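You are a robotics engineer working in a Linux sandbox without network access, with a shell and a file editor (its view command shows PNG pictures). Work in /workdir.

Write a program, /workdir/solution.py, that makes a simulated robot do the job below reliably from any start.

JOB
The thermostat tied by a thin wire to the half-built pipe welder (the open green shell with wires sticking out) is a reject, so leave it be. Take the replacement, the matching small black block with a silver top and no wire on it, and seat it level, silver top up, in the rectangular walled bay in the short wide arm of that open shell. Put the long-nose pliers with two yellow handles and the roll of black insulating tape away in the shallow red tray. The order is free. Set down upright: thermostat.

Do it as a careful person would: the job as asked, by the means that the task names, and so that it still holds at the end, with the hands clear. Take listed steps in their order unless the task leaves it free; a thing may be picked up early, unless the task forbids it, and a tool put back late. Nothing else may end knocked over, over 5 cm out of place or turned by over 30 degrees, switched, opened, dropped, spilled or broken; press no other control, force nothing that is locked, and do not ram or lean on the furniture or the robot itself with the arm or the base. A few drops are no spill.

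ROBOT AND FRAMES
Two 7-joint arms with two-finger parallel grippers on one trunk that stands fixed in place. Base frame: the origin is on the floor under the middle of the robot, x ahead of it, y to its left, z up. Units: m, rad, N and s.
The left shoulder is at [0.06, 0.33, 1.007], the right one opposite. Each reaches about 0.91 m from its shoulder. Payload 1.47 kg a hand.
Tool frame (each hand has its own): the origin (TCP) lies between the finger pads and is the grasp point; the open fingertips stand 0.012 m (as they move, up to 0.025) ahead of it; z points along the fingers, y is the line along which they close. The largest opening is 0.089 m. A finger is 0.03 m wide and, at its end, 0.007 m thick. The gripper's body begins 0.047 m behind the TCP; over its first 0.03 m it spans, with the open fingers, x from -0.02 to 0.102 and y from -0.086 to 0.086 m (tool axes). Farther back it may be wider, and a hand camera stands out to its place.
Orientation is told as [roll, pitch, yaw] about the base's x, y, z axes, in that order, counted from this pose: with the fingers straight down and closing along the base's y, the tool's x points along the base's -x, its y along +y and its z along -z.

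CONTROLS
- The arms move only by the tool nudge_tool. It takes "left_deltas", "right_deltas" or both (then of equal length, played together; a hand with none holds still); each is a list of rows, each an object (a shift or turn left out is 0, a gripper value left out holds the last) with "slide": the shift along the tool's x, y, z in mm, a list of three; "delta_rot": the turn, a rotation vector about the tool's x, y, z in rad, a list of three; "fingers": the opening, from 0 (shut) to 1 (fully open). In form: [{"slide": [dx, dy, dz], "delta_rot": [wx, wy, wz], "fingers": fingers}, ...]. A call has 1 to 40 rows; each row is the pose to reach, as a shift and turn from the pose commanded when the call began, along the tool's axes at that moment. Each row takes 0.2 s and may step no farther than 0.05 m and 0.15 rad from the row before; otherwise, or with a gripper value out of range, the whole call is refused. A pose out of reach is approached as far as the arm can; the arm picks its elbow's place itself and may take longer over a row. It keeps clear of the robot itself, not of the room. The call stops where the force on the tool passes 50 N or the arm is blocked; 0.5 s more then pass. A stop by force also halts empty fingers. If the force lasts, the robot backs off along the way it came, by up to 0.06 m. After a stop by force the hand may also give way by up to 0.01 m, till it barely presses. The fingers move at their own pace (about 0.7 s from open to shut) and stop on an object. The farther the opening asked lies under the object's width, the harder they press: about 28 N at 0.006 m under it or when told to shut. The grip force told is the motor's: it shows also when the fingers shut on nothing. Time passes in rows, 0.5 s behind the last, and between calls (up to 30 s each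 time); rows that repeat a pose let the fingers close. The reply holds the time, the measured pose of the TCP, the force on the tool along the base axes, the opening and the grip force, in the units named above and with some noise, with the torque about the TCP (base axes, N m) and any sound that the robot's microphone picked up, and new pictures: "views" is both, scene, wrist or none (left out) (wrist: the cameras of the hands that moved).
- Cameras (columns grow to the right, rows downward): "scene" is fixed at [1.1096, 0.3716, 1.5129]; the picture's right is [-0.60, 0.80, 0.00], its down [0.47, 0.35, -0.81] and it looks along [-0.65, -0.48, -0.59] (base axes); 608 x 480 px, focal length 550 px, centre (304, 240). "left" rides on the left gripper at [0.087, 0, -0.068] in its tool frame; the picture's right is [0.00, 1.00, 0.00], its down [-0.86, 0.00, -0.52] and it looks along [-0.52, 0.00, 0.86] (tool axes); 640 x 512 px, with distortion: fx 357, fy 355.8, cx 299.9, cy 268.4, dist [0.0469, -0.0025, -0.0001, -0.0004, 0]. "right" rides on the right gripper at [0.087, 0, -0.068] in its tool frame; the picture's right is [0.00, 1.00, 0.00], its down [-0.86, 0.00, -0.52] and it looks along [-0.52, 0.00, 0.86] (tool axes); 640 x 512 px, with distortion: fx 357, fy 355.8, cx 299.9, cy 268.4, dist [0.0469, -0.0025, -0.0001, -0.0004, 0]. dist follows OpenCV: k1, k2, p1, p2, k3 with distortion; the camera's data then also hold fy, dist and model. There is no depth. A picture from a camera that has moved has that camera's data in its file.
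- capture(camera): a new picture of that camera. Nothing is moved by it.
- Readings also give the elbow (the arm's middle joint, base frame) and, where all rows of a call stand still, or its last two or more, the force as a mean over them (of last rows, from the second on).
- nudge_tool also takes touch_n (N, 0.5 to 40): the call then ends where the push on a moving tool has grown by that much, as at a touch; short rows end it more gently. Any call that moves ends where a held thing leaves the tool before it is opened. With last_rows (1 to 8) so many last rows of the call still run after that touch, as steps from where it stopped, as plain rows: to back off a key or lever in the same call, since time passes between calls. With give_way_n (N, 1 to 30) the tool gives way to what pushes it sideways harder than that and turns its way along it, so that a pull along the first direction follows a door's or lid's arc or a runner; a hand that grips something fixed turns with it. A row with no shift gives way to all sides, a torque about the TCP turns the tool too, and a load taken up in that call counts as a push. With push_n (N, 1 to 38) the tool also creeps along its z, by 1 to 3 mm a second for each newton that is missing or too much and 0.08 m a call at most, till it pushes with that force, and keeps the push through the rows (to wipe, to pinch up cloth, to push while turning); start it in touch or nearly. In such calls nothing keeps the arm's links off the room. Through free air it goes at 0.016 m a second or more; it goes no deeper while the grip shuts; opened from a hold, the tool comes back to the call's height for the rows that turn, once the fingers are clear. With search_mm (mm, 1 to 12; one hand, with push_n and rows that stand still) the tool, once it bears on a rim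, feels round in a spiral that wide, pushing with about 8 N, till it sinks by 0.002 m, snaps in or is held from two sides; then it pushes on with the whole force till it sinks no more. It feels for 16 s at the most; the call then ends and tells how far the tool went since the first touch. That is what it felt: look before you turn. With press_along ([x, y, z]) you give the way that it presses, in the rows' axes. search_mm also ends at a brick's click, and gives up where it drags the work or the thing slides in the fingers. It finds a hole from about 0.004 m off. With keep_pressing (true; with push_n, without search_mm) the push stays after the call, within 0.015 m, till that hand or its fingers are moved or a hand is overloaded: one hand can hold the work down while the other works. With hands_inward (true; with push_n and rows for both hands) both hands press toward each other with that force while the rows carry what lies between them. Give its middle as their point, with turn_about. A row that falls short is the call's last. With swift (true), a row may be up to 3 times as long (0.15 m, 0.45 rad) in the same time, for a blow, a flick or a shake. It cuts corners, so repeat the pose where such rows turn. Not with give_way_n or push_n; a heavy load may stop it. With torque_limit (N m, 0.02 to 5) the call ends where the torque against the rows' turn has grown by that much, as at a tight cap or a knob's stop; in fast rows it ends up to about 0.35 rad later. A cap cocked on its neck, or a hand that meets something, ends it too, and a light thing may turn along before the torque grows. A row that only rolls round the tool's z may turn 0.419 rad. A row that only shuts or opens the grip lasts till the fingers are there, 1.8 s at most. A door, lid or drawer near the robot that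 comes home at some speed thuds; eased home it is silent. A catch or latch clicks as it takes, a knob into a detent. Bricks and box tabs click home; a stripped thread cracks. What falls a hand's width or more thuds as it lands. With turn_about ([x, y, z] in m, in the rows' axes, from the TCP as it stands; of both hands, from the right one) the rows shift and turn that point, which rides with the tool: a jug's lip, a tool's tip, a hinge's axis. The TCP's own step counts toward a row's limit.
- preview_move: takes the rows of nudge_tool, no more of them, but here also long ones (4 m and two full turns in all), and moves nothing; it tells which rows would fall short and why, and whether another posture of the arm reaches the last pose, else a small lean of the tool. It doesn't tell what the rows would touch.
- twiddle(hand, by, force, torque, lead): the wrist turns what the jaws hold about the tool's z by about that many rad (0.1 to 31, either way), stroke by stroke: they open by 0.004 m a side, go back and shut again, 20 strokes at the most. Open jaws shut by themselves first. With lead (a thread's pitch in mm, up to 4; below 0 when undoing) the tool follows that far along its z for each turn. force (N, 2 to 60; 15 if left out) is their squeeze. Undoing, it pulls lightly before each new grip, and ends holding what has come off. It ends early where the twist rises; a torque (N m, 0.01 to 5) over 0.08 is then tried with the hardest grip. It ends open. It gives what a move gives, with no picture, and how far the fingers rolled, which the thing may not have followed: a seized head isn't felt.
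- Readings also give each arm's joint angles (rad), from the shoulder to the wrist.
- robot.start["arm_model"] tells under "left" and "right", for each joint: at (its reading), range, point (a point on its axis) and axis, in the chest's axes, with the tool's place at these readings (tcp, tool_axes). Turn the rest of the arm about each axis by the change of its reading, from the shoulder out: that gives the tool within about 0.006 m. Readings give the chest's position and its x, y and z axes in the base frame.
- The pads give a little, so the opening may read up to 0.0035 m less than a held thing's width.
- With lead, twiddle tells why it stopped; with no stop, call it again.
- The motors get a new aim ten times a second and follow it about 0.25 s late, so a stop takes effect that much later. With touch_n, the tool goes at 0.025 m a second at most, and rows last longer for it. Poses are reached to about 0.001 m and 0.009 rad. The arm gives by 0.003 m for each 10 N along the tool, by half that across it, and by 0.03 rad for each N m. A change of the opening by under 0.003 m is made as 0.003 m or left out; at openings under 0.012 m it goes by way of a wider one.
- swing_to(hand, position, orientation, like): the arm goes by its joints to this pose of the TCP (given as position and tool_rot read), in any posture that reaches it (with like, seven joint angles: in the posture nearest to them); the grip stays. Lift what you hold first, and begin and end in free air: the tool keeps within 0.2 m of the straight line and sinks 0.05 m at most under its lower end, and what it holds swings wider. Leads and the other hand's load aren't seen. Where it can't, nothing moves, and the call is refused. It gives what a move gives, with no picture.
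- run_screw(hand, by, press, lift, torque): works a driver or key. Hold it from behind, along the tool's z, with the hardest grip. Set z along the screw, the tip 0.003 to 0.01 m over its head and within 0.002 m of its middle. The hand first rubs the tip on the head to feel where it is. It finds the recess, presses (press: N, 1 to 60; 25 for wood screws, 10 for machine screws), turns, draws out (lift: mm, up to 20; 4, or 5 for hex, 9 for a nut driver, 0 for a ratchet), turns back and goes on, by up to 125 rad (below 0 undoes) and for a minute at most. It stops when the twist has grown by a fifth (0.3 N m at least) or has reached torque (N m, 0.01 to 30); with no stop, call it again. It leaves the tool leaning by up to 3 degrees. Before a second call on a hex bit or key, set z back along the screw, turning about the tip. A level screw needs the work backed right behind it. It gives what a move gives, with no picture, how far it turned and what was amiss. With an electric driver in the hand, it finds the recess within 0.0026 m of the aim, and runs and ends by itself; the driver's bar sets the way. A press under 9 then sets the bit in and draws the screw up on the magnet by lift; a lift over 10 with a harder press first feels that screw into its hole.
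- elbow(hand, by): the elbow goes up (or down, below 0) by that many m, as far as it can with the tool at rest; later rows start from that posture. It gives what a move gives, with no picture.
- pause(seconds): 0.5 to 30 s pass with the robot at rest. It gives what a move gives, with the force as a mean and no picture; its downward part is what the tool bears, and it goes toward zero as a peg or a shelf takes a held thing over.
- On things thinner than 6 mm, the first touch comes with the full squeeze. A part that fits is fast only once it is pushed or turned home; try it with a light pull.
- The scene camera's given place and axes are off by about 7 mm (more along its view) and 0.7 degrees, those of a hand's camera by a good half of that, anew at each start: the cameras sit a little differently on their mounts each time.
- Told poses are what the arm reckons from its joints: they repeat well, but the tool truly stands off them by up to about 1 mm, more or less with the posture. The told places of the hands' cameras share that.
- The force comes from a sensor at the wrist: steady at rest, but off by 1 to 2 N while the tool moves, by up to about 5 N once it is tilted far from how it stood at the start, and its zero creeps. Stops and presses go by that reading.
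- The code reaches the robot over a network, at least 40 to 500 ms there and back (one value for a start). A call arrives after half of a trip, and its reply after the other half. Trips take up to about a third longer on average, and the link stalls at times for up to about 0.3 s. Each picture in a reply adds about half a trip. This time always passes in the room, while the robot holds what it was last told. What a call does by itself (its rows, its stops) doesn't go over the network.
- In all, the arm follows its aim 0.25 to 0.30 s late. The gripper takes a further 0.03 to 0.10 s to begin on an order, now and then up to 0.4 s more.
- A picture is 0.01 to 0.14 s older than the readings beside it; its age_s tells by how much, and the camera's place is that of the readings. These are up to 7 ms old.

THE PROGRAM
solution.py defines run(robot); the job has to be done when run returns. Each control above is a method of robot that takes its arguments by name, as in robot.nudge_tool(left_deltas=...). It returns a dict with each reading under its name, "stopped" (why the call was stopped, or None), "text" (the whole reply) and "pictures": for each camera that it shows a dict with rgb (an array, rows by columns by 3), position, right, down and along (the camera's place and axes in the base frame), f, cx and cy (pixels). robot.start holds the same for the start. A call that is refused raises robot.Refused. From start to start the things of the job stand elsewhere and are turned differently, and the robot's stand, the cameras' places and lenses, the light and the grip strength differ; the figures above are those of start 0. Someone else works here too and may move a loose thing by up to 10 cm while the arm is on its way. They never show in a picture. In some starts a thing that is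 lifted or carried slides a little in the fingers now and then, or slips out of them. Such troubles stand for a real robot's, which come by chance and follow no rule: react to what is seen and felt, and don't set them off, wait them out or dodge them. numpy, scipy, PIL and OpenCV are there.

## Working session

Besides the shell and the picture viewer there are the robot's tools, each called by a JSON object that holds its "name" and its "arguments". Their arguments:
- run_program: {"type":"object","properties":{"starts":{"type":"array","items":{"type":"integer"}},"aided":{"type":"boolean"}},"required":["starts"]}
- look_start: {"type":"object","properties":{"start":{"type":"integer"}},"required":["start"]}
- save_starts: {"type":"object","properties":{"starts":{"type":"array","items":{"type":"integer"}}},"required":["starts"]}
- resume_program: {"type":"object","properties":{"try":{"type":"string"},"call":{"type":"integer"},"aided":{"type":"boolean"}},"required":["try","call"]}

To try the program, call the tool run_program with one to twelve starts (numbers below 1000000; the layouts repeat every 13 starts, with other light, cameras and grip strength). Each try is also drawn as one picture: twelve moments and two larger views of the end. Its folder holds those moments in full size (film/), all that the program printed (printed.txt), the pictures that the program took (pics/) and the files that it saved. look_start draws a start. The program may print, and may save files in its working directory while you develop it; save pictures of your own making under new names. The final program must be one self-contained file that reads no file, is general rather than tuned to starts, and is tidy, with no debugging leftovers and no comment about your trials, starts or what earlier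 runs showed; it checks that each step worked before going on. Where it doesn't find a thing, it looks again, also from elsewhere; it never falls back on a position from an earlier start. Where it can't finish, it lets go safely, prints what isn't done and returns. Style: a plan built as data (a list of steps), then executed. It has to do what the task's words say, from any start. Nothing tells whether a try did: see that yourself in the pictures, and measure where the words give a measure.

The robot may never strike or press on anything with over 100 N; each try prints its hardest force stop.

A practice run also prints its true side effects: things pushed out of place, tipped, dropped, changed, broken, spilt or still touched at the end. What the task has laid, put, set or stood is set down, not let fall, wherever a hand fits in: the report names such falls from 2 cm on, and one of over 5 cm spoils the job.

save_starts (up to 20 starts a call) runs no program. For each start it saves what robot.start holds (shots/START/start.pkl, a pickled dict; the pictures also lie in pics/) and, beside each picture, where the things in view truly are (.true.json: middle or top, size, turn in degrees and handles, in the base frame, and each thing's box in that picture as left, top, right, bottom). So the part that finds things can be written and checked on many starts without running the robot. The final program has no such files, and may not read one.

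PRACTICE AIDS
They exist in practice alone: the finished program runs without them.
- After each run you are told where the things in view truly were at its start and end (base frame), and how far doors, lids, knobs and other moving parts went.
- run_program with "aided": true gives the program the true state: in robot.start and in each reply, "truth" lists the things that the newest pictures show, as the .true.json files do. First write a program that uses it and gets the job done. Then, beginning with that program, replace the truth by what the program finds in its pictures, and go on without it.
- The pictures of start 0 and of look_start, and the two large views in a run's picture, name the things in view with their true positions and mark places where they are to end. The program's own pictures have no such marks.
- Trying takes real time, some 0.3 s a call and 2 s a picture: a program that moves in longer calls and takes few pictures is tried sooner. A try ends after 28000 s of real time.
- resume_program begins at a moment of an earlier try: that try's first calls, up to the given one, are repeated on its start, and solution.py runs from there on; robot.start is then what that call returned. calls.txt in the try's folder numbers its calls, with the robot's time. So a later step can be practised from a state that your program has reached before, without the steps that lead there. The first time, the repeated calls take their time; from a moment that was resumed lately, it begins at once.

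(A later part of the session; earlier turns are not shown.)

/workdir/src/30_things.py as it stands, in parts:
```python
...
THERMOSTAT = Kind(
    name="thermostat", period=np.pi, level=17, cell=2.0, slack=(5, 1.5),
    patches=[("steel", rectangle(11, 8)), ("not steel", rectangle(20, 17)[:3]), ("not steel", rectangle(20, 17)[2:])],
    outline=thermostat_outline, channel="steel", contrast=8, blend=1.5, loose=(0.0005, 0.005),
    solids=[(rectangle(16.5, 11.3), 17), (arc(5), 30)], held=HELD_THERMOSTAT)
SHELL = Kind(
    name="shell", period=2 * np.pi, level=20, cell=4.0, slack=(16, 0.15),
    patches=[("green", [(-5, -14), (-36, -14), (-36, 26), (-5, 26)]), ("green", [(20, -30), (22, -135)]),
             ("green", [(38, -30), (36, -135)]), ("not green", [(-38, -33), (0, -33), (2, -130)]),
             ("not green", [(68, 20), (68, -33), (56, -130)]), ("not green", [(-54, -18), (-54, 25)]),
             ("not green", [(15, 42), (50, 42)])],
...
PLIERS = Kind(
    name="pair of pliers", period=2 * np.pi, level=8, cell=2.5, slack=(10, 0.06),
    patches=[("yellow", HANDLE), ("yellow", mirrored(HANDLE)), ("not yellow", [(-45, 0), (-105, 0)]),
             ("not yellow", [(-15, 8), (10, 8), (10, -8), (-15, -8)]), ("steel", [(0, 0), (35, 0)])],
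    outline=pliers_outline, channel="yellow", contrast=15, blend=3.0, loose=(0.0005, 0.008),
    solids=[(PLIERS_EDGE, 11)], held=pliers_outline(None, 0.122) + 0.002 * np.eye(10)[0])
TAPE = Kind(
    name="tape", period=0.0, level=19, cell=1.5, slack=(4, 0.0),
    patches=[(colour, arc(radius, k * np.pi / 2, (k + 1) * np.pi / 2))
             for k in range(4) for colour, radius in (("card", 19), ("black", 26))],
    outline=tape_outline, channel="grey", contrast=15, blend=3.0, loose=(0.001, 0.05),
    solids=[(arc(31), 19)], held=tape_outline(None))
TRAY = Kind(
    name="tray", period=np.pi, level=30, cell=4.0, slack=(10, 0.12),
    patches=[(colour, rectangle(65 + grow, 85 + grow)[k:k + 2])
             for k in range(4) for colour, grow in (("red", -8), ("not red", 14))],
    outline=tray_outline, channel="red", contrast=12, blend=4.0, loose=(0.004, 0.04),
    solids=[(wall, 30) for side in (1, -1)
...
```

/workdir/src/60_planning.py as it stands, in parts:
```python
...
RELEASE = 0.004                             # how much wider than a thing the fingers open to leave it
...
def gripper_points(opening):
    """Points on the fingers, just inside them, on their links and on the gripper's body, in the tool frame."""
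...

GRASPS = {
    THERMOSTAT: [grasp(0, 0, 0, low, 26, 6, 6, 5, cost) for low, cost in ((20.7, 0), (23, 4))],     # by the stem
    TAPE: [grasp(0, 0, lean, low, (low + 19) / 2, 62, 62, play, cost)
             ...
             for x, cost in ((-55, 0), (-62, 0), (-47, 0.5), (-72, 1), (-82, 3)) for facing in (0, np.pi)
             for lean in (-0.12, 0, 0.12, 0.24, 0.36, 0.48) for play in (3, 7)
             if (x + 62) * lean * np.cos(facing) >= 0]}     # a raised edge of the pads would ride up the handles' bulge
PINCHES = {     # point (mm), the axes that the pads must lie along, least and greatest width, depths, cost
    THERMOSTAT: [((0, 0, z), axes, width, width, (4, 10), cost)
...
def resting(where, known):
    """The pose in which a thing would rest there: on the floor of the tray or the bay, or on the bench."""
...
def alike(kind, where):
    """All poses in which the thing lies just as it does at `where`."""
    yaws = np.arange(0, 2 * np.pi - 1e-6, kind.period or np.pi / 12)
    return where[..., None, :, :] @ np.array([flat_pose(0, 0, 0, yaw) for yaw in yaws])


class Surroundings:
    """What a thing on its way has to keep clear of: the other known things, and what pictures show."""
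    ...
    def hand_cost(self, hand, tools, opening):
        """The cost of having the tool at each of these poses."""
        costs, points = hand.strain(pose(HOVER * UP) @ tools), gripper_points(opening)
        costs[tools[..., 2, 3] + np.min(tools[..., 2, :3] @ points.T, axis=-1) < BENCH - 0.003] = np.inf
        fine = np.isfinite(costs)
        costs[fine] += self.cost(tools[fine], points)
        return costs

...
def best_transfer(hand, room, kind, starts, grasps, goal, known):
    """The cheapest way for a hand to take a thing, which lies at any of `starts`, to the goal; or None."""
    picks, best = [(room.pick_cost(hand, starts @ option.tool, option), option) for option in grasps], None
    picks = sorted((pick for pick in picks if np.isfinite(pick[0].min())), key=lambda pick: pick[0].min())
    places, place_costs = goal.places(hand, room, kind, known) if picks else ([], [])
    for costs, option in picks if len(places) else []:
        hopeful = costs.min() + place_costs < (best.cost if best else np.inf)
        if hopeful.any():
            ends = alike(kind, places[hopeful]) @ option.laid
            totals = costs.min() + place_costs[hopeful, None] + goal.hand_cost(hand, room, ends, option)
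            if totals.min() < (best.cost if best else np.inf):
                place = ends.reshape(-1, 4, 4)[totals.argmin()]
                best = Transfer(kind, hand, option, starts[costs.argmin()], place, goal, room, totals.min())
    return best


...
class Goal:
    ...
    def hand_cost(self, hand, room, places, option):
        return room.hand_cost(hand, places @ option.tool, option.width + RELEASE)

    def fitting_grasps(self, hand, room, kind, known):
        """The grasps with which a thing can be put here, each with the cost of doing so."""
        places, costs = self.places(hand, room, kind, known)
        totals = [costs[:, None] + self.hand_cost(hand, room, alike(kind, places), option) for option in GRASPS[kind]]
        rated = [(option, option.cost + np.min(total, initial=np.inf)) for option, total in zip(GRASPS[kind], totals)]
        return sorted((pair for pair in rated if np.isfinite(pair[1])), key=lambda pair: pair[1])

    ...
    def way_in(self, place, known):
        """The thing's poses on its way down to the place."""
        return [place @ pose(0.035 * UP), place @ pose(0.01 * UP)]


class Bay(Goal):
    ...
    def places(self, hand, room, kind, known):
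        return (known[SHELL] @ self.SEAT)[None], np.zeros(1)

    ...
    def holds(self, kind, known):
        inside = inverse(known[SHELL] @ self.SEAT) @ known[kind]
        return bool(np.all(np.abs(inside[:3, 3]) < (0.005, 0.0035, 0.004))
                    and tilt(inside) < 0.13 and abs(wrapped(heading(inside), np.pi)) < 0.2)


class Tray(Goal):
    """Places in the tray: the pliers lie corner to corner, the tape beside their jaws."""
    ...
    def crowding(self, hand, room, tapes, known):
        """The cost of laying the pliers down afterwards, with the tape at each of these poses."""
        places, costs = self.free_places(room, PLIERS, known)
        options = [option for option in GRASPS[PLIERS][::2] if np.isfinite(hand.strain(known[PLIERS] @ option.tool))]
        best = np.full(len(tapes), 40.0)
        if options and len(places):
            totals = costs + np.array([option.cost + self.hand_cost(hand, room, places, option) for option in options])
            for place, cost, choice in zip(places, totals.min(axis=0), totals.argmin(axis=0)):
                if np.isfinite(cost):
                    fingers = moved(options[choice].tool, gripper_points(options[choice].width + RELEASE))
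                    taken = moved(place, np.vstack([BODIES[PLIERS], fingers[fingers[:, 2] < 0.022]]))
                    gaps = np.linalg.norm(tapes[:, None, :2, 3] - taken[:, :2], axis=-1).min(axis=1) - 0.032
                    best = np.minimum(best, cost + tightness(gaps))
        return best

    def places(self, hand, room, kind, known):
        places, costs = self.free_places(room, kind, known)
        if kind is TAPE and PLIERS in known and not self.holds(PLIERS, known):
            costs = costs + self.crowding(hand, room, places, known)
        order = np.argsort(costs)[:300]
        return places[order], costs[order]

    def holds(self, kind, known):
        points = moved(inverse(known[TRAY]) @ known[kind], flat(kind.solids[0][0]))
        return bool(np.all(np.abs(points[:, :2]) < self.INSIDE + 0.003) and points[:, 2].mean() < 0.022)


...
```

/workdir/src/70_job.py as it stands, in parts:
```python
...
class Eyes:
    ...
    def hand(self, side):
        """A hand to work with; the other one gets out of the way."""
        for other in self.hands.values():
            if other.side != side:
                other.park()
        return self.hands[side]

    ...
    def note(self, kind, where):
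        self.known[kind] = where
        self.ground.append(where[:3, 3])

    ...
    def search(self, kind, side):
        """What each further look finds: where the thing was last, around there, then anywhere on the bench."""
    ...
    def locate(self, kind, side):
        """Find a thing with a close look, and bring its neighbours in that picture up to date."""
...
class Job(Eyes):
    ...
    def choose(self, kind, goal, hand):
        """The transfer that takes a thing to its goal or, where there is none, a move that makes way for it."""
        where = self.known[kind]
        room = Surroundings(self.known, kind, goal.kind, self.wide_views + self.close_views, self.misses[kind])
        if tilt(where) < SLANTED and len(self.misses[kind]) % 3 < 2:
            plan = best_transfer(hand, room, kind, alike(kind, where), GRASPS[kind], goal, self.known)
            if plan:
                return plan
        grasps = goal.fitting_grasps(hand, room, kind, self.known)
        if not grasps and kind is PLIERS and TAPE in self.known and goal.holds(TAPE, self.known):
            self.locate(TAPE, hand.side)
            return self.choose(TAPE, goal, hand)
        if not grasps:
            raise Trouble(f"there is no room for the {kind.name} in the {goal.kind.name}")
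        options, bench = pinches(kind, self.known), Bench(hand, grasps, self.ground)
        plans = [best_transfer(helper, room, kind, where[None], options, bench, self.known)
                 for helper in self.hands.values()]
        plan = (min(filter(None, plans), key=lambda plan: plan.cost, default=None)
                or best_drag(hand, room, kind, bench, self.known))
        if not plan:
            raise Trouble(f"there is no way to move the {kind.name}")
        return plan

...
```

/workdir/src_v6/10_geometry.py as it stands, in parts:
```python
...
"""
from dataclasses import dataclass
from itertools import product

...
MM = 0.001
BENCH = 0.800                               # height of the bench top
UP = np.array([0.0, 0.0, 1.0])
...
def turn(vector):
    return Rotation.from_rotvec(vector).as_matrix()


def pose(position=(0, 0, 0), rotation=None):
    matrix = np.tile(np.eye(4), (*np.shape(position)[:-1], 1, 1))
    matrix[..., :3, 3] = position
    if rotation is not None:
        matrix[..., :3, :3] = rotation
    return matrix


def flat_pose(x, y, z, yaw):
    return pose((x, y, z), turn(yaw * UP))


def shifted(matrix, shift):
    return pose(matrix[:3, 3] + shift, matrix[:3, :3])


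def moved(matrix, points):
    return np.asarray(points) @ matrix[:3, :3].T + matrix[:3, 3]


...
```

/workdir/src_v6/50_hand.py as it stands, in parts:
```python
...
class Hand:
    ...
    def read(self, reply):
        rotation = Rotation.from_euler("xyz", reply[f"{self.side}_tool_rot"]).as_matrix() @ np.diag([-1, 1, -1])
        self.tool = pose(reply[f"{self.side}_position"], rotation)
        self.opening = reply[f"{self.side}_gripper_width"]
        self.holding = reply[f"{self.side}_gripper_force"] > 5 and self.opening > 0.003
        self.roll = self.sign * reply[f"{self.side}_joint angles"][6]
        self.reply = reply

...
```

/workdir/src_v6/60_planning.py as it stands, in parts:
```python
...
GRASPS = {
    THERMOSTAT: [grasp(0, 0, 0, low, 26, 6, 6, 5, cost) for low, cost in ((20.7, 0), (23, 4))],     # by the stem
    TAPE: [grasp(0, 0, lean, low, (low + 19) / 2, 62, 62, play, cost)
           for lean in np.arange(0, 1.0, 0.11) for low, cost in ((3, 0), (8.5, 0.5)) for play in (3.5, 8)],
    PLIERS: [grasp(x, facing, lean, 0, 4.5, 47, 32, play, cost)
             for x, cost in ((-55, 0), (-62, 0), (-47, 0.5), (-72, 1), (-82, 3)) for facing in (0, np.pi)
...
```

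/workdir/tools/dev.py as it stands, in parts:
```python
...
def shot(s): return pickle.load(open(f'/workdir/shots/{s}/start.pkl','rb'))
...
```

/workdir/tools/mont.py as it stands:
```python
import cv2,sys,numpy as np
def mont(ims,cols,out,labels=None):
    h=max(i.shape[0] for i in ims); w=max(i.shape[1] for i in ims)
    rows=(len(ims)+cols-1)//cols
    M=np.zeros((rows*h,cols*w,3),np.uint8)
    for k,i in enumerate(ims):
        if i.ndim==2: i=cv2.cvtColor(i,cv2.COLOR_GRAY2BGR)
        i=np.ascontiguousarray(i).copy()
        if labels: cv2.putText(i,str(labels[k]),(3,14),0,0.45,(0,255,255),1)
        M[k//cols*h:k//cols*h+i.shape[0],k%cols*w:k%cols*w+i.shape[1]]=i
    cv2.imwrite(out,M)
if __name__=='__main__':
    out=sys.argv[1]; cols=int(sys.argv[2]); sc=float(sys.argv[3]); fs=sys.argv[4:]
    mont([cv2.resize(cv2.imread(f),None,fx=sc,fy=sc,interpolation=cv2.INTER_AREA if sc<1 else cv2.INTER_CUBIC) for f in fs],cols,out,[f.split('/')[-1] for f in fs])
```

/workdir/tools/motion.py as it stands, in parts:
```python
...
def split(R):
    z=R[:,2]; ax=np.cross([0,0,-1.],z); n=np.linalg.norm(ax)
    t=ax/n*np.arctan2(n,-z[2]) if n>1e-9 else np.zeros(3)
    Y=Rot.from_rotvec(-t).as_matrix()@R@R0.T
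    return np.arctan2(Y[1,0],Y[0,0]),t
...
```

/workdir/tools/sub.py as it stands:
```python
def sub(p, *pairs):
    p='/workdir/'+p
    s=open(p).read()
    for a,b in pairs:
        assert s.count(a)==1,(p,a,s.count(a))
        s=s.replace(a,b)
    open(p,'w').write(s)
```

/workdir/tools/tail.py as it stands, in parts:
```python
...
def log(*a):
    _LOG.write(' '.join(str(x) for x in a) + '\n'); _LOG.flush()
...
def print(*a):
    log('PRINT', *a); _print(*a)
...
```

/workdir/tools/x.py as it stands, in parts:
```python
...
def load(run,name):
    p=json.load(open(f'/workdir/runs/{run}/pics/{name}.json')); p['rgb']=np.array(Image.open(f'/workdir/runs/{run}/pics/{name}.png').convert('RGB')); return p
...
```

```bash
cd /workdir/tools; cat > far.py <<'EOF'
from dev import *
import time
from multiprocessing import Pool
lay=pickle.load(open('/workdir/tools/lay.pkl','rb'))
class R:
    start=shot(0) if False else pickle.load(open(glob.glob('/workdir/shots/*/start.pkl')[0],'rb'))
K={'tray':TRAY,'tape':TAPE,'pliers':PLIERS,'shell':SHELL,'thermostat':THERMOSTAT}
def case(a):
    s,dx,dy,dyaw=a
    job=Job(R); hand=job.hands['right']
    for n,v in lay[s].items(): job.note(K[n],flat_pose(v[0]*MM,v[1]*MM,BENCH,np.radians(v[4])))
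    job.known[TRAY]=shifted(job.known[TRAY],(dx,dy,0))@flat_pose(0,0,0,dyaw)
    goal=Tray(); out=[]
    for kind in (TAPE,PLIERS):
        room=Surroundings(job.known,kind,TRAY,[],[])
        t=time.process_time()
        p=best_transfer(hand,room,kind,alike(kind,job.known[kind]),GRASPS[kind],goal,job.known)
        if p: job.known[kind]=resting(p.place,job.known); out.append(f'{p.cost:.0f}')
        else:
            g=goal.fitting_grasps(hand,room,kind,job.known); out.append('r%.0f'%g[0][1] if g else 'XX')
            if kind is TAPE and g:
                job.known[kind]=flat_pose(.62,-.33,BENCH,0); room=Surroundings(job.known,kind,TRAY,[],[])
                p=best_transfer(hand,room,kind,alike(kind,job.known[kind]),GRASPS[kind],goal,job.known); job.known[kind]=resting(p.place,job.known)
    return '/'.join(out)
if __name__=='__main__':
    ds=[0,.02,.04,.07,.10]
    with Pool(2) as p:
        for s in [int(x) for x in sys.argv[1:]]:
            print(s,p.map(case,[(s,d,0,0) for d in ds]),flush=True)
EOF
time OMP_NUM_THREADS=1 python far.py 1 4 8 9 10 11 12
```

```text
1 ['11/3', '15/6', '18/9', '45/XX', '46/XX']
4 ['16/5', '18/5', '23/8', '47/XX', '48/XX']
8 ['11/3', '12/3', '14/4', '18/5', '23/7']
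9 ['8/2', '11/4', '15/6', '18/4', '21/8']
10 ['18/5', '23/7', '29/11', '48/XX', '51/XX']
11 ['18/3', '20/5', '22/7', '30/8', '53/XX']
12 ['16/7', '20/9', '45/XX', '47/XX', '50/XX']
real	1m24.420s
user	2m33.222s
sys	0m3.312s
```

```bash
cd /workdir; cat > tools/mv.py <<'EOF'
import glob,re,pickle,numpy as np
lay=pickle.load(open('/workdir/tools/lay.pkl','rb')); n=0
for d in sorted(glob.glob('/workdir/runs/0*')):
    s=int(d.split('start')[1])%13
    try: L=open(d+'/log.txt').read().split('\n')
    except: continue
    n+=1
    seen={}; touched=set(); out=[]
    for l in L:
        if l.startswith('LOCATED'):
            name=l[8:l.index('[')].strip().split()[-1]
            v=np.array([float(x) for x in re.search(r'\[(.*?)\]',l).group(1).split()])
            if name not in touched and name in lay[s]:
                e=v[:2]-lay[s][name][:2]
                if np.linalg.norm(e)>12 and name not in seen: out.append(f'{name} {np.round(e)} {round(v[4]-lay[s][name][4])}'); seen[name]=1
        if l.startswith(('SET DOWN','    held')):
            for k in ('thermostat','tape','pliers'):
                if k in l.split('TRUE')[0]:
                    touched.add(k)
                    if k!='thermostat': touched.add('tray')
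    if out: print(d.split('/')[-1],out)
print(n)
EOF
python tools/mv.py
```

```text
008_start3 ['pliers [16.  0.] 8']
010_start13 ['shell [-14.  -5.] -6', 'pliers [-32.  -3.] -1']
010_start20 ['thermostat [-31. -74.] 0']
011_start24 ['thermostat [50. 38.] 0']
011_start26 ['thermostat [-19.  42.] 2']
011_start28 ['thermostat [ 34. -75.] 5']
012_start24 ['thermostat [ 46. -29.] 1']
012_start30 ['thermostat [30. 60.] -1']
015_start28 ['thermostat [ 18. -50.] 1']
015_start33 ['thermostat [-50. -81.] 5']
022_start0 ['thermostat [-16. 139.] -26', 'pliers [106. -71.] -10']
022_start1 ['thermostat [-13. 188.] 66', 'pliers [ 42. -17.] 13']
022_start10 ['pliers [ 14. -15.] -1']
022_start3 ['tape [137.  91.] 0', 'pliers [34.  4.] 6']
022_start4 ['thermostat [-5. 58.] -5', 'pliers [ 41. -50.] -2']
022_start5 ['thermostat [-25. 189.] -25', 'pliers [ 61. -40.] 124']
022_start8 ['thermostat [-10. 190.] -40', 'tape [103.  58.] 1', 'pliers [ 83. -31.] 4']
022_start9 ['tape [62. 56.] 0', 'tray [-47.   1.] -23', 'pliers [ 95. -59.] 18']
023_start1 ['thermostat [-15. 193.] 67', 'tape [17. 43.] -177', 'pliers [66. -0.] 41']
023_start3 ['thermostat [-40. 202.] 22', 'tape [126. 106.] 0', 'pliers [ 80. -38.] 16']
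023_start4 ['thermostat [-16.  66.] 0', 'tape [ 10. 126.] -85', 'pliers [ 41. -36.] 5']
023_start9 ['thermostat [  4. 214.] 26', 'tape [20. 61.] 1', 'pliers [118. -99.] 29']
025_start0 ['thermostat [-18.  60.] 0']
025_start1 ['thermostat [-15. 190.] 85']
025_start10 ['thermostat [ -5. 192.] -40']
025_start5 ['thermostat [-26. 193.] -23']
025_start8 ['thermostat [-12. 195.] -60', 'shell [ -4. -20.] 8']
026_start105 ['thermostat [ 8. 99.] 4']
026_start110 ['thermostat [ 57. -64.] 2']
027_start215 ['thermostat [-34.  80.] -5']
027_start216 ['pliers [ 2. 14.] -6']
027_start217 ['thermostat [12. 77.] -1']
032_start1452 ['tape [-11. -15.] 0']
139
```

```bash
cd /workdir; python - <<'EOF'
import sys; sys.path.insert(0,'tools')
from sub import sub
sub('src/10_geometry.py',("from dataclasses import dataclass\n","from dataclasses import dataclass, replace\n"))
sub('src/60_planning.py',
('''GRASPS = {
''','''def canted(option, roll):
    """The same grasp with the thing let go rolled about its length, for which the arm reaches farther."""
    laid = pose(rotation=turn((roll, 0, 0)))
    tips = moved(laid @ option.tool, gripper_points(option.squeezed))[:, 2].min()
    return replace(option, laid=shifted(laid, -tips * UP), cost=option.cost + 8 + 30 * roll ** 2)


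GRASPS = {
'''),
('''PINCHES = {  ''','''GRASPS[PLIERS] += [canted(option, roll) for roll in (-0.45, -0.25, 0.25, 0.45)
                   for option in GRASPS[PLIERS] if option.tool[2, 2] > -np.cos(0.3)]
PINCHES = {  '''),
('''            ends = alike(kind, places[hopeful]) @ option.laid
''','''            ends = alike(kind, places[hopeful])
'''),
('''                place = ends.reshape(-1, 4, 4)[totals.argmin()]
''','''                place = ends.reshape(-1, 4, 4)[totals.argmin()] @ option.laid
'''),
('''        return room.hand_cost(hand, places @ option.tool, option.width + RELEASE)
''','''        return room.hand_cost(hand, places @ (option.laid @ option.tool), option.width + RELEASE)
'''),
('''        return [place @ pose(0.035 * UP), place @ pose(0.01 * UP)]
''','''        return [shifted(place, height * known[self.kind][:3, 2]) for height in (0.035, 0.01)]
'''),
('''                    fingers = moved(options[choice].tool, gripper_points(options[choice].width + RELEASE))
''','''                    option = options[choice]
                    fingers = moved(option.laid @ option.tool, gripper_points(option.width + RELEASE))
'''))
sub('src/70_job.py',
('''        if not grasps and kind is PLIERS and TAPE in self.known and goal.holds(TAPE, self.known):
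            self.locate(TAPE, hand.side)
            return self.choose(TAPE, goal, hand)
''','''        if not grasps and kind is PLIERS and TAPE in self.known and goal.holds(TAPE, self.known):
            others = {other: at for other, at in self.known.items() if other is not TAPE}
            if goal.fitting_grasps(hand, Surroundings(others, kind, goal.kind, [], []), kind, others):
                self.locate(TAPE, hand.side)
                return self.choose(TAPE, goal, hand)
'''))
EOF
cd tools; time OMP_NUM_THREADS=1 python far.py 1 4 10 11 12
```

```text
1 ['11/3', '15/6', '18/9', '27/15', '35/21']
4 ['16/5', '18/5', '23/8', '42/17', '50/XX']
10 ['18/5', '23/7', '29/11', '49/XX', '51/XX']
11 ['18/3', '20/5', '22/7', '30/8', '53/XX']
12 ['16/7', '20/9', '29/16', '37/22', '50/XX']
real	1m26.968s
user	2m40.090s
sys	0m1.698s
```

```bash
cd /workdir; python - <<'EOF'
import sys; sys.path.insert(0,'tools')
from sub import sub
sub('src/60_planning.py',("(-0.12, 0, 0.12, 0.24, 0.36, 0.48) for play","(-0.12, 0, 0.12, 0.24, 0.36, 0.48, 0.68) for play"))
EOF
cd tools; time OMP_NUM_THREADS=1 python far.py 1 4 10 11 12; cat exp10.py; cat exp9.py | head -40
```

```text
1 ['11/3', '15/6', '18/9', '22/9', '35/21']
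4 ['16/5', '18/5', '23/8', '34/9', '50/XX']
10 ['18/5', '23/7', '29/11', '47/XX', '53/XX']
11 ['18/3', '20/5', '22/7', '30/8', '53/XX']
12 ['16/7', '20/9', '24/12', '37/22', '47/30']

PLAN = PLAN[1:]
TRIES = (3, 0)
def _survey(self):
    look = WIDE_LOOKS[0]
    self.wide_views.append(self.wide_look(*look))
    for kind in (TRAY, PLIERS, TAPE):
        for sighting in self.spot(self.wide_views[-1], kind, look[1], 0.36, SURE)[:1]:
            self.note(kind, sighting.pose)
Eyes.survey = _survey


# drop experiment: let each thing go in mid-carry (up to 3 times, until it lands in an odd pose), then recover
import random as _rnd
_drops = Counter()
_to_goal = Job.to_goal
def _dropping(self, plan):
    if _drops[plan.kind] >= _MAXDROPS[plan.kind]: return _to_goal(self, plan)
    hand = plan.hand
    over = self.lift(plan, plan.goal.way_in(plan.place, self.known)[0])
    shares = np.linspace(0.02, 1, 50)
    tools = hand.between(hand.aim, over @ inverse(plan.held), shares, hand.roll)
    flats = tools @ plan.held; flats[:, 2, 3] = BENCH + 0.003
    bad = plan.room.gaps(plan.room.solids, flats, BODIES[plan.kind]) < 0.001
    k = _rnd.choice(np.flatnonzero(bad)) if bad.any() else 25
    log('DROPPING', plan.kind.name, 'share over obstacles', bad.mean(), 'at', shares[k])
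    path = hand.rows(hand.aim, tools[k], 0.02, hand.roll)
    rows = [{"slide": (d[:3] / MM).tolist(), "delta_rot": d[3:].tolist()} for d in (difference(hand.aim, t) for t in path)]
    rows.append(dict(rows[-1])); rows[-2]['fingers'] = (max(plan.grasp.width, 0.01) + 0.006) / FULL_OPENING
    rows += [dict(rows[-1])] * 2
    hand.nudge(rows); hand.aim = hand.tool; hand.holding = False
    _drops[plan.kind] += 1
    raise Trouble('dropped')
Job.to_goal = _dropping
_MAXDROPS = {THERMOSTAT: 3, TAPE: 0, PLIERS: 0}
_locate = Eyes.locate
def _loc(self, kind, side):
    _locate(self, kind, side)
    if kind in _MAXDROPS and tilt(self.known[kind]) > 0.4: _drops[kind] = 9
Eyes.locate = _loc
_run0 = _run
def _run(robot):
    _rnd.seed(int(robot.start['left_position'][0] * 1e4))
    _run0(robot)
PLAN[1:] = []
real	1m47.772s
user	3m15.084s
sys	0m1.933s
```

```bash
cd /workdir; cat > tools/exp11.py <<'EOF'

_all = list(GRASPS[PLIERS]); _run1 = _run
def _run(robot):
    k = int(robot.start['right_position'][0] * 1e4) % 3
    steep = lambda o: o.tool[2, 2] > -np.cos(0.6)
    roll = lambda o: abs(np.arctan2(o.laid[2, 1], o.laid[2, 2]))
    for o in _all:
        o.cost += 0 if [roll(o) > 0.4 and not steep(o), roll(o) > 0.2 and steep(o), roll(o) < 0.1 and steep(o)][k] else 25
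    log('PRINT MODE', k)
    _run1(robot)
EOF
cat src/*.py tools/tail.py tools/exp10.py tools/exp11.py > solution.py; python -m py_compile solution.py
```

```text
(no output)
```

{"name": "run_program", "arguments": {"starts": [324,322,314,317,337,323], "aided": true}}

```text
start 324: the program ran to its end; ended at 152 s after 58 calls; force stops 0; side effects: none; picture: runs/039_start324/film.png
truly, at the start (base frame, m): spare thermostat middle [0.627, -0.084, 0.815], turned 163.0 degrees; thermostat bay of the half-built welder top [0.632, 0.229, 0.802], turned -73.0 degrees; long-nose pliers middle [0.684, -0.035, 0.805], turned -176.0 degrees; thermostat tray middle [0.835, -0.197, 0.821], turned 20.0 degrees; insulating tape middle [0.651, -0.21, 0.809], turned 38.0 degrees; cord brown core middle [0.667, 0.21, 0.823]; half-built pipe welder middle [0.639, 0.222, 0.82], turned -73.0 degrees; short red lamp lead middle [0.664, 0.248, 0.826]; short lead sleeve middle [0.669, 0.255, 0.829], turned -23.0 degrees; rubber band middle [0.641, 0.295, 0.822]; bubble wrap middle [0.638, 0.322, 0.82], its own corners [[0.642, 0.369, 0.817], [0.662, 0.295, 0.827], [0.68, 0.283, 0.826], [0.65, 0.365, 0.809]], 44% lying open; long-nose pliers moving arm middle [0.658, -0.058, 0.805], turned to 0.0 degrees (shut 0.0, open -14.0); long red lamp lead middle [0.704, 0.224, 0.826]; taped sheet of dot stickers middle [0.582, 0.305, 0.754], its own corners [[0.568, 0.34, 0.72], [0.568, 0.27, 0.72], [0.598, 0.27, 0.788], [0.598, 0.34, 0.788]], 46% lying open; cord blue core middle [0.715, 0.209, 0.823]
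truly, at the end (base frame, m): spare thermostat middle [0.627, -0.084, 0.815], turned 164.0 degrees; thermostat bay of the half-built welder top [0.632, 0.229, 0.802], turned -73.0 degrees; long-nose pliers middle [0.851, -0.194, 0.814], turned -97.0 degrees; thermostat tray middle [0.835, -0.196, 0.817], turned 20.0 degrees; insulating tape middle [0.806, -0.161, 0.815], turned -17.0 degrees; rubber band middle [0.636, 0.521, 0.814]; bubble wrap middle [0.644, 0.497, 0.813], its own corners [[0.648, 0.451, 0.819], [0.612, 0.519, 0.822], [0.605, 0.514, 0.808], [0.642, 0.451, 0.808]], 39% lying open; taped sheet of dot stickers middle [0.587, 0.411, 0.768], its own corners [[0.577, 0.431, 0.748], [0.577, 0.391, 0.748], [0.598, 0.391, 0.788], [0.598, 0.431, 0.788]], 53% lying open; wrapped heating plate middle [0.645, 0.504, 0.811], turned 118.0 degrees; bubble wrap middle [0.638, 0.322, 0.82], its own corners [[0.642, 0.369, 0.817], [0.662, 0.295, 0.827], [0.68, 0.283, 0.826], [0.65, 0.365, 0.809]], 44% lying open; rubber band middle [0.641, 0.295, 0.822]; steel stand foot middle [0.672, 0.423, 0.809], turned -63.0 degrees; taped sheet of dot stickers middle [0.582, 0.305, 0.754], its own corners [[0.568, 0.34, 0.72], [0.568, 0.27, 0.72], [0.598, 0.27, 0.788], [0.598, 0.34, 0.788]], 46% lying open; half-built pipe welder middle [0.639, 0.222, 0.82], turned -73.0 degrees; flat heat sink middle [0.7, 0.536, 0.808], turned 45.0 degrees; short lead sleeve middle [0.669, 0.255, 0.829], turned -23.0 degrees
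truly, parts that move: long-nose pliers moving arm turns from 0 (shut) to -14 (open) degrees: 0 at the start, -14 to 0 on the way, 0 at the end; finished welder dial turns from 0 (shut) to 240 (open) degrees: 0 at the start, 0 to 0 on the way, 0 at the end
put the long-nose pliers in the red tray: the fingers did not close on the pair of pliers; looking again
done: put the insulating tape in the red tray
done: put the long-nose pliers in the red tray

start 322: the program ran to its end; ended at 158 s after 49 calls; force stops 0; side effects: none; picture: runs/039_start322/film.png
truly, at the start (base frame, m): spare thermostat middle [0.657, 0.002, 0.815], turned -28.0 degrees; thermostat bay of the half-built welder top [0.632, 0.229, 0.802], turned -73.0 degrees; long-nose pliers middle [0.746, -0.066, 0.805], turned 174.0 degrees; thermostat tray middle [0.849, -0.18, 0.819], turned 104.0 degrees; insulating tape middle [0.63, -0.216, 0.809], turned 73.0 degrees; cord brown core middle [0.661, 0.207, 0.822]; black lamp link middle [0.655, 0.231, 0.813]; short red lamp lead middle [0.665, 0.247, 0.826]; half-built pipe welder middle [0.639, 0.222, 0.82], turned -73.0 degrees; short lead sleeve middle [0.669, 0.255, 0.829], turned -23.0 degrees; rubber band middle [0.641, 0.295, 0.822]; bubble wrap middle [0.638, 0.322, 0.82], its own corners [[0.642, 0.369, 0.817], [0.662, 0.295, 0.827], [0.68, 0.283, 0.826], [0.65, 0.365, 0.809]], 44% lying open; long red lamp lead middle [0.702, 0.216, 0.825]; cord blue core middle [0.709, 0.197, 0.823]; splice sleeve middle [0.718, 0.213, 0.827], turned -23.0 degrees; taped sheet of dot stickers middle [0.582, 0.305, 0.754], its own corners [[0.568, 0.34, 0.72], [0.568, 0.27, 0.72], [0.598, 0.27, 0.788], [0.598, 0.34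, 0.788]], 46% lying open
truly, at the end (base frame, m): spare thermostat middle [0.657, 0.002, 0.815], turned -28.0 degrees; thermostat bay of the half-built welder top [0.632, 0.229, 0.802], turned -73.0 degrees; long-nose pliers middle [0.853, -0.179, 0.81], turned 164.0 degrees; thermostat tray middle [0.848, -0.179, 0.816], turned 105.0 degrees; insulating tape middle [0.887, -0.156, 0.814], turned 72.0 degrees; bubble wrap middle [0.644, 0.496, 0.813], its own corners [[0.648, 0.451, 0.819], [0.612, 0.519, 0.822], [0.605, 0.514, 0.808], [0.642, 0.451, 0.808]], 39% lying open; taped sheet of dot stickers middle [0.587, 0.41, 0.768], its own corners [[0.577, 0.43, 0.748], [0.577, 0.39, 0.748], [0.598, 0.39, 0.788], [0.598, 0.43, 0.788]], 53% lying open; wrapped heating plate middle [0.645, 0.504, 0.811], turned 118.0 degrees; bubble wrap middle [0.638, 0.322, 0.82], its own corners [[0.642, 0.369, 0.817], [0.662, 0.295, 0.827], [0.68, 0.283, 0.826], [0.65, 0.365, 0.809]], 44% lying open; rubber band middle [0.641, 0.295, 0.822]; steel stand foot middle [0.672, 0.423, 0.809], turned -63.0 degrees; taped sheet of dot stickers middle [0.582, 0.305, 0.754], its own corners [[0.568, 0.34, 0.72], [0.568, 0.27, 0.72], [0.598, 0.27, 0.788], [0.598, 0.34, 0.788]], 46% lying open; half-built pipe welder middle [0.639, 0.222, 0.82], turned -73.0 degrees; wide sleeve middle [0.693, 0.394, 0.801], turned -33.0 degrees; flat heat sink middle [0.7, 0.535, 0.808], turned 45.0 degrees; short lead sleeve middle [0.669, 0.255, 0.829], turned -23.0 degrees
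truly, parts that move: long-nose pliers moving arm turns from 0 (shut) to -14 (open) degrees: 0 at the start, -14 to 0 on the way, 0 at the end; finished welder dial turns from 0 (shut) to 240 (open) degrees: 0 at the start, 0 to 0 on the way, 0 at the end
done: put the insulating tape in the red tray
done: put the long-nose pliers in the red tray

start 314: the program ran to its end; ended at 235 s after 76 calls; force stops 0; side effects: lamp lead was pushed out of place; thermostat tray was pushed out of place; picture: runs/039_start314/film.png
truly, at the start (base frame, m): spare thermostat middle [0.532, 0.051, 0.815], turned -93.0 degrees; thermostat bay of the half-built welder top [0.532, 0.229, 0.802], turned -73.0 degrees; long-nose pliers middle [0.621, -0.081, 0.805], turned 179.0 degrees; thermostat tray middle [0.722, -0.22, 0.817], turned -19.0 degrees; insulating tape middle [0.569, -0.4, 0.809], turned -118.0 degrees; long-nose pliers moving arm middle [0.593, -0.102, 0.805], turned to 0.0 degrees (shut 0.0, open -14.0); cord brown core middle [0.561, 0.207, 0.822]; short red lamp lead middle [0.565, 0.247, 0.826]; short lead sleeve middle [0.569, 0.255, 0.829], turned -23.0 degrees; half-built pipe welder middle [0.539, 0.222, 0.82], turned -73.0 degrees; finished welder flex middle [0.659, -0.351, 0.806]; rubber band middle [0.541, 0.295, 0.822]; long red lamp lead middle [0.602, 0.216, 0.825]; cord blue core middle [0.609, 0.197, 0.823]; splice sleeve middle [0.618, 0.213, 0.827], turned -23.0 degrees; bubble wrap middle [0.538, 0.322, 0.82], its own corners [[0.542, 0.369, 0.817], [0.562, 0.295, 0.827], [0.58, 0.283, 0.826], [0.55, 0.365, 0.809]], 44% lying open
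truly, at the end (base frame, m): spare thermostat middle [0.532, 0.051, 0.815], turned -93.0 degrees; thermostat bay of the half-built welder top [0.53, 0.23, 0.803], turned -75.0 degrees; long-nose pliers middle [0.735, -0.181, 0.815], turned -172.0 degrees; thermostat tray middle [0.733, -0.184, 0.818], turned -54.0 degrees; insulating tape middle [0.764, -0.145, 0.819], turned -81.0 degrees; rubber band middle [0.536, 0.521, 0.814]; bubble wrap middle [0.544, 0.497, 0.813], its own corners [[0.548, 0.451, 0.819], [0.512, 0.519, 0.822], [0.505, 0.514, 0.808], [0.542, 0.451, 0.808]], 39% lying open; wrapped heating plate middle [0.545, 0.504, 0.811], turned 118.0 degrees; bubble wrap middle [0.539, 0.322, 0.82], its own corners [[0.545, 0.369, 0.817], [0.563, 0.294, 0.827], [0.58, 0.281, 0.826], [0.553, 0.365, 0.809]], 43% lying open; steel stand foot middle [0.572, 0.423, 0.809], turned -63.0 degrees; taped sheet of dot stickers middle [0.487, 0.41, 0.768], its own corners [[0.477, 0.43, 0.748], [0.477, 0.39, 0.748], [0.498, 0.39, 0.788], [0.498, 0.43, 0.788]], 53% lying open; rubber band middle [0.542, 0.295, 0.822]; wide sleeve middle [0.593, 0.394, 0.801], turned -33.0 degrees; flat heat sink middle [0.6, 0.535, 0.808], turned 45.0 degrees; flat heat sink middle [0.618, 0.458, 0.808], turned 36.0 degrees; smoothing paddle middle [0.615, 0.474, 0.82], turned 43.0 degrees
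truly, parts that move: long-nose pliers moving arm turns from 0 (shut) to -14 (open) degrees: 0 at the start, -14 to 0 on the way, 0 at the end; finished welder dial turns from 0 (shut) to 240 (open) degrees: 0 at the start, 0 to 0 on the way, 0 at the end
put the insulating tape in the red tray: the tray is no longer where it was; looking again
put the long-nose pliers in the red tray: the fingers did not close on the pair of pliers; looking again
done: put the insulating tape in the red tray
done: put the long-nose pliers in the red tray

start 317: the program ran to its end; ended at 144 s after 49 calls; force stops 0; side effects: none; picture: runs/039_start317/film.png
truly, at the start (base frame, m): spare thermostat middle [0.547, -0.008, 0.815], turned -51.0 degrees; thermostat bay of the half-built welder top [0.532, 0.229, 0.802], turned -73.0 degrees; long-nose pliers middle [0.592, -0.078, 0.805], turned -178.0 degrees; thermostat tray middle [0.718, -0.172, 0.817], turned -91.0 degrees; insulating tape middle [0.563, -0.238, 0.809], turned -92.0 degrees; cord brown core middle [0.561, 0.207, 0.822]; short red lamp lead middle [0.564, 0.248, 0.826]; black lamp link middle [0.555, 0.231, 0.813]; half-built pipe welder middle [0.539, 0.222, 0.82], turned -73.0 degrees; short lead sleeve middle [0.569, 0.255, 0.829], turned -23.0 degrees; rubber band middle [0.541, 0.295, 0.822]; long red lamp lead middle [0.602, 0.216, 0.825]; bubble wrap middle [0.538, 0.322, 0.82], its own corners [[0.542, 0.369, 0.817], [0.562, 0.295, 0.827], [0.58, 0.283, 0.826], [0.55, 0.365, 0.809]], 44% lying open; cord blue core middle [0.609, 0.197, 0.823]; splice sleeve middle [0.618, 0.213, 0.827], turned -23.0 degrees; long-nose pliers moving arm middle [0.565, -0.1, 0.805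], turned to 0.0 degrees (shut 0.0, open -14.0)
truly, at the end (base frame, m): spare thermostat middle [0.547, -0.008, 0.815], turned -51.0 degrees; thermostat bay of the half-built welder top [0.532, 0.229, 0.802], turned -73.0 degrees; long-nose pliers middle [0.711, -0.158, 0.809], turned -146.0 degrees; thermostat tray middle [0.717, -0.171, 0.815], turned -92.0 degrees; insulating tape middle [0.746, -0.199, 0.813], turned -32.0 degrees; rubber band middle [0.536, 0.521, 0.814]; bubble wrap middle [0.544, 0.497, 0.813], its own corners [[0.548, 0.451, 0.819], [0.512, 0.519, 0.822], [0.505, 0.514, 0.808], [0.542, 0.451, 0.808]], 39% lying open; wrapped heating plate middle [0.545, 0.504, 0.811], turned 118.0 degrees; bubble wrap middle [0.538, 0.322, 0.82], its own corners [[0.542, 0.369, 0.817], [0.562, 0.295, 0.827], [0.58, 0.283, 0.826], [0.55, 0.365, 0.809]], 44% lying open; steel stand foot middle [0.572, 0.423, 0.809], turned -63.0 degrees; taped sheet of dot stickers middle [0.487, 0.411, 0.768], its own corners [[0.477, 0.431, 0.748], [0.477, 0.391, 0.748], [0.498, 0.391, 0.788], [0.498, 0.431, 0.788]], 53% lying open; rubber band middle [0.541, 0.295, 0.822]; wide sleeve middle [0.593, 0.394, 0.801], turned -33.0 degrees; flat heat sink middle [0.6, 0.536, 0.808], turned 45.0 degrees; flat heat sink middle [0.618, 0.458, 0.808], turned 36.0 degrees; half-built pipe welder middle [0.539, 0.222, 0.82], turned -73.0 degrees
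truly, parts that move: long-nose pliers moving arm turns from 0 (shut) to -14 (open) degrees: 0 at the start, -14 to 0 on the way, 0 at the end; finished welder dial turns from 0 (shut) to 240 (open) degrees: 0 at the start, 0 to 0 on the way, 0 at the end
done: put the insulating tape in the red tray
done: put the long-nose pliers in the red tray

start 337: the program ran to its end; ended at 230 s after 85 calls; force stops 0; side effects: none; picture: runs/039_start337/film.png
truly, at the start (base frame, m): spare thermostat middle [0.627, -0.084, 0.815], turned 163.0 degrees; thermostat bay of the half-built welder top [0.632, 0.229, 0.802], turned -73.0 degrees; long-nose pliers middle [0.684, -0.035, 0.805], turned -176.0 degrees; thermostat tray middle [0.835, -0.197, 0.821], turned 20.0 degrees; insulating tape middle [0.651, -0.21, 0.809], turned 38.0 degrees; cord brown core middle [0.667, 0.21, 0.823]; half-built pipe welder middle [0.639, 0.222, 0.82], turned -73.0 degrees; rubber band middle [0.641, 0.295, 0.822]; short red lamp lead middle [0.664, 0.248, 0.826]; short lead sleeve middle [0.669, 0.255, 0.829], turned -23.0 degrees; bubble wrap middle [0.638, 0.322, 0.82], its own corners [[0.642, 0.369, 0.817], [0.662, 0.295, 0.827], [0.68, 0.283, 0.826], [0.65, 0.365, 0.809]], 44% lying open; long-nose pliers moving arm middle [0.658, -0.058, 0.805], turned to 0.0 degrees (shut 0.0, open -14.0); taped sheet of dot stickers middle [0.582, 0.305, 0.754], its own corners [[0.568, 0.34, 0.72], [0.568, 0.27, 0.72], [0.598, 0.27, 0.788], [0.598, 0.34, 0.788]], 46% lying open; long red lamp lead middle [0.704, 0.224, 0.826]
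truly, at the end (base frame, m): spare thermostat middle [0.616, -0.086, 0.815], turned 166.0 degrees; thermostat bay of the half-built welder top [0.632, 0.229, 0.802], turned -73.0 degrees; long-nose pliers middle [0.837, -0.198, 0.81], turned 143.0 degrees; thermostat tray middle [0.836, -0.196, 0.816], turned 20.0 degrees; insulating tape middle [0.827, -0.238, 0.822], turned -4.0 degrees; rubber band middle [0.636, 0.521, 0.814]; bubble wrap middle [0.644, 0.497, 0.813], its own corners [[0.648, 0.451, 0.819], [0.612, 0.519, 0.822], [0.605, 0.514, 0.808], [0.642, 0.451, 0.808]], 39% lying open; taped sheet of dot stickers middle [0.587, 0.411, 0.768], its own corners [[0.577, 0.431, 0.748], [0.577, 0.391, 0.748], [0.598, 0.391, 0.788], [0.598, 0.431, 0.788]], 53% lying open; wrapped heating plate middle [0.645, 0.504, 0.811], turned 118.0 degrees; bubble wrap middle [0.638, 0.322, 0.82], its own corners [[0.642, 0.369, 0.817], [0.662, 0.295, 0.827], [0.68, 0.283, 0.826], [0.65, 0.365, 0.809]], 44% lying open; rubber band middle [0.641, 0.295, 0.822]; taped sheet of dot stickers middle [0.582, 0.305, 0.754], its own corners [[0.568, 0.34, 0.72], [0.568, 0.27, 0.72], [0.598, 0.27, 0.788], [0.598, 0.34, 0.788]], 46% lying open; half-built pipe welder middle [0.639, 0.222, 0.82], turned -73.0 degrees; wide sleeve middle [0.693, 0.394, 0.801], turned -33.0 degrees; flat heat sink middle [0.7, 0.536, 0.808], turned 45.0 degrees; short lead sleeve middle [0.669, 0.255, 0.829], turned -23.0 degrees
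truly, parts that move: long-nose pliers moving arm turns from 0 (shut) to -14 (open) degrees: 0 at the start, -14 to 0 on the way, 0 at the end
put the insulating tape in the red tray: the tape has slid too far in the fingers; looking again
put the long-nose pliers in the red tray: the fingers did not close on the pair of pliers; looking again
done: put the insulating tape in the red tray
done: put the long-nose pliers in the red tray

start 323: the program ran to its end; ended at 152 s after 55 calls; force stops 0; side effects: none; picture: runs/039_start323/film.png
truly, at the start (base frame, m): spare thermostat middle [0.637, 0.009, 0.815], turned -112.0 degrees; thermostat bay of the half-built welder top [0.632, 0.229, 0.802], turned -73.0 degrees; long-nose pliers middle [0.738, -0.078, 0.805], turned -176.0 degrees; thermostat tray middle [0.819, -0.167, 0.817], turned -90.0 degrees; insulating tape middle [0.912, -0.503, 0.811], turned 15.0 degrees; cord brown core middle [0.661, 0.207, 0.822]; half-built pipe welder middle [0.639, 0.222, 0.82], turned -73.0 degrees; short red lamp lead middle [0.665, 0.247, 0.826]; rubber band middle [0.641, 0.295, 0.822]; short lead sleeve middle [0.669, 0.255, 0.829], turned -23.0 degrees; bubble wrap middle [0.638, 0.322, 0.82], its own corners [[0.642, 0.369, 0.817], [0.662, 0.295, 0.827], [0.68, 0.283, 0.826], [0.65, 0.365, 0.809]], 44% lying open; long red lamp lead middle [0.702, 0.216, 0.825]; taped sheet of dot stickers middle [0.582, 0.305, 0.754], its own corners [[0.568, 0.34, 0.72], [0.568, 0.27, 0.72], [0.598, 0.27, 0.788], [0.598, 0.34, 0.788]], 46% lying open; cord blue core middle [0.709, 0.197, 0.823]
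truly, at the end (base frame, m): spare thermostat middle [0.637, 0.009, 0.815], turned -112.0 degrees; thermostat bay of the half-built welder top [0.632, 0.229, 0.802], turned -73.0 degrees; long-nose pliers middle [0.823, -0.167, 0.809], turned 149.0 degrees; thermostat tray middle [0.819, -0.167, 0.815], turned -90.0 degrees; insulating tape middle [0.865, -0.148, 0.813], turned 65.0 degrees; rubber band middle [0.636, 0.521, 0.814]; bubble wrap middle [0.644, 0.496, 0.813], its own corners [[0.648, 0.451, 0.819], [0.612, 0.519, 0.822], [0.605, 0.514, 0.808], [0.642, 0.451, 0.808]], 39% lying open; taped sheet of dot stickers middle [0.587, 0.41, 0.768], its own corners [[0.577, 0.43, 0.748], [0.577, 0.39, 0.748], [0.598, 0.39, 0.788], [0.598, 0.43, 0.788]], 53% lying open; wrapped heating plate middle [0.645, 0.504, 0.811], turned 118.0 degrees; bubble wrap middle [0.638, 0.322, 0.82], its own corners [[0.642, 0.369, 0.817], [0.662, 0.295, 0.827], [0.68, 0.283, 0.826], [0.65, 0.365, 0.809]], 44% lying open; rubber band middle [0.641, 0.295, 0.822]; steel stand foot middle [0.672, 0.423, 0.809], turned -63.0 degrees; taped sheet of dot stickers middle [0.582, 0.305, 0.754], its own corners [[0.568, 0.34, 0.72], [0.568, 0.27, 0.72], [0.598, 0.27, 0.788], [0.598, 0.34, 0.788]], 46% lying open; half-built pipe welder middle [0.639, 0.222, 0.82], turned -73.0 degrees; wide sleeve middle [0.693, 0.394, 0.801], turned -33.0 degrees; flat heat sink middle [0.7, 0.535, 0.808], turned 45.0 degrees
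truly, parts that move: long-nose pliers moving arm turns from 0 (shut) to -14 (open) degrees: 0 at the start, -14 to 0 on the way, 0 at the end; finished welder dial turns from 0 (shut) to 240 (open) degrees: 0 at the start, 0 to 0 on the way, 0 at the end
done: put the insulating tape in the red tray
done: put the long-nose pliers in the red tray
```

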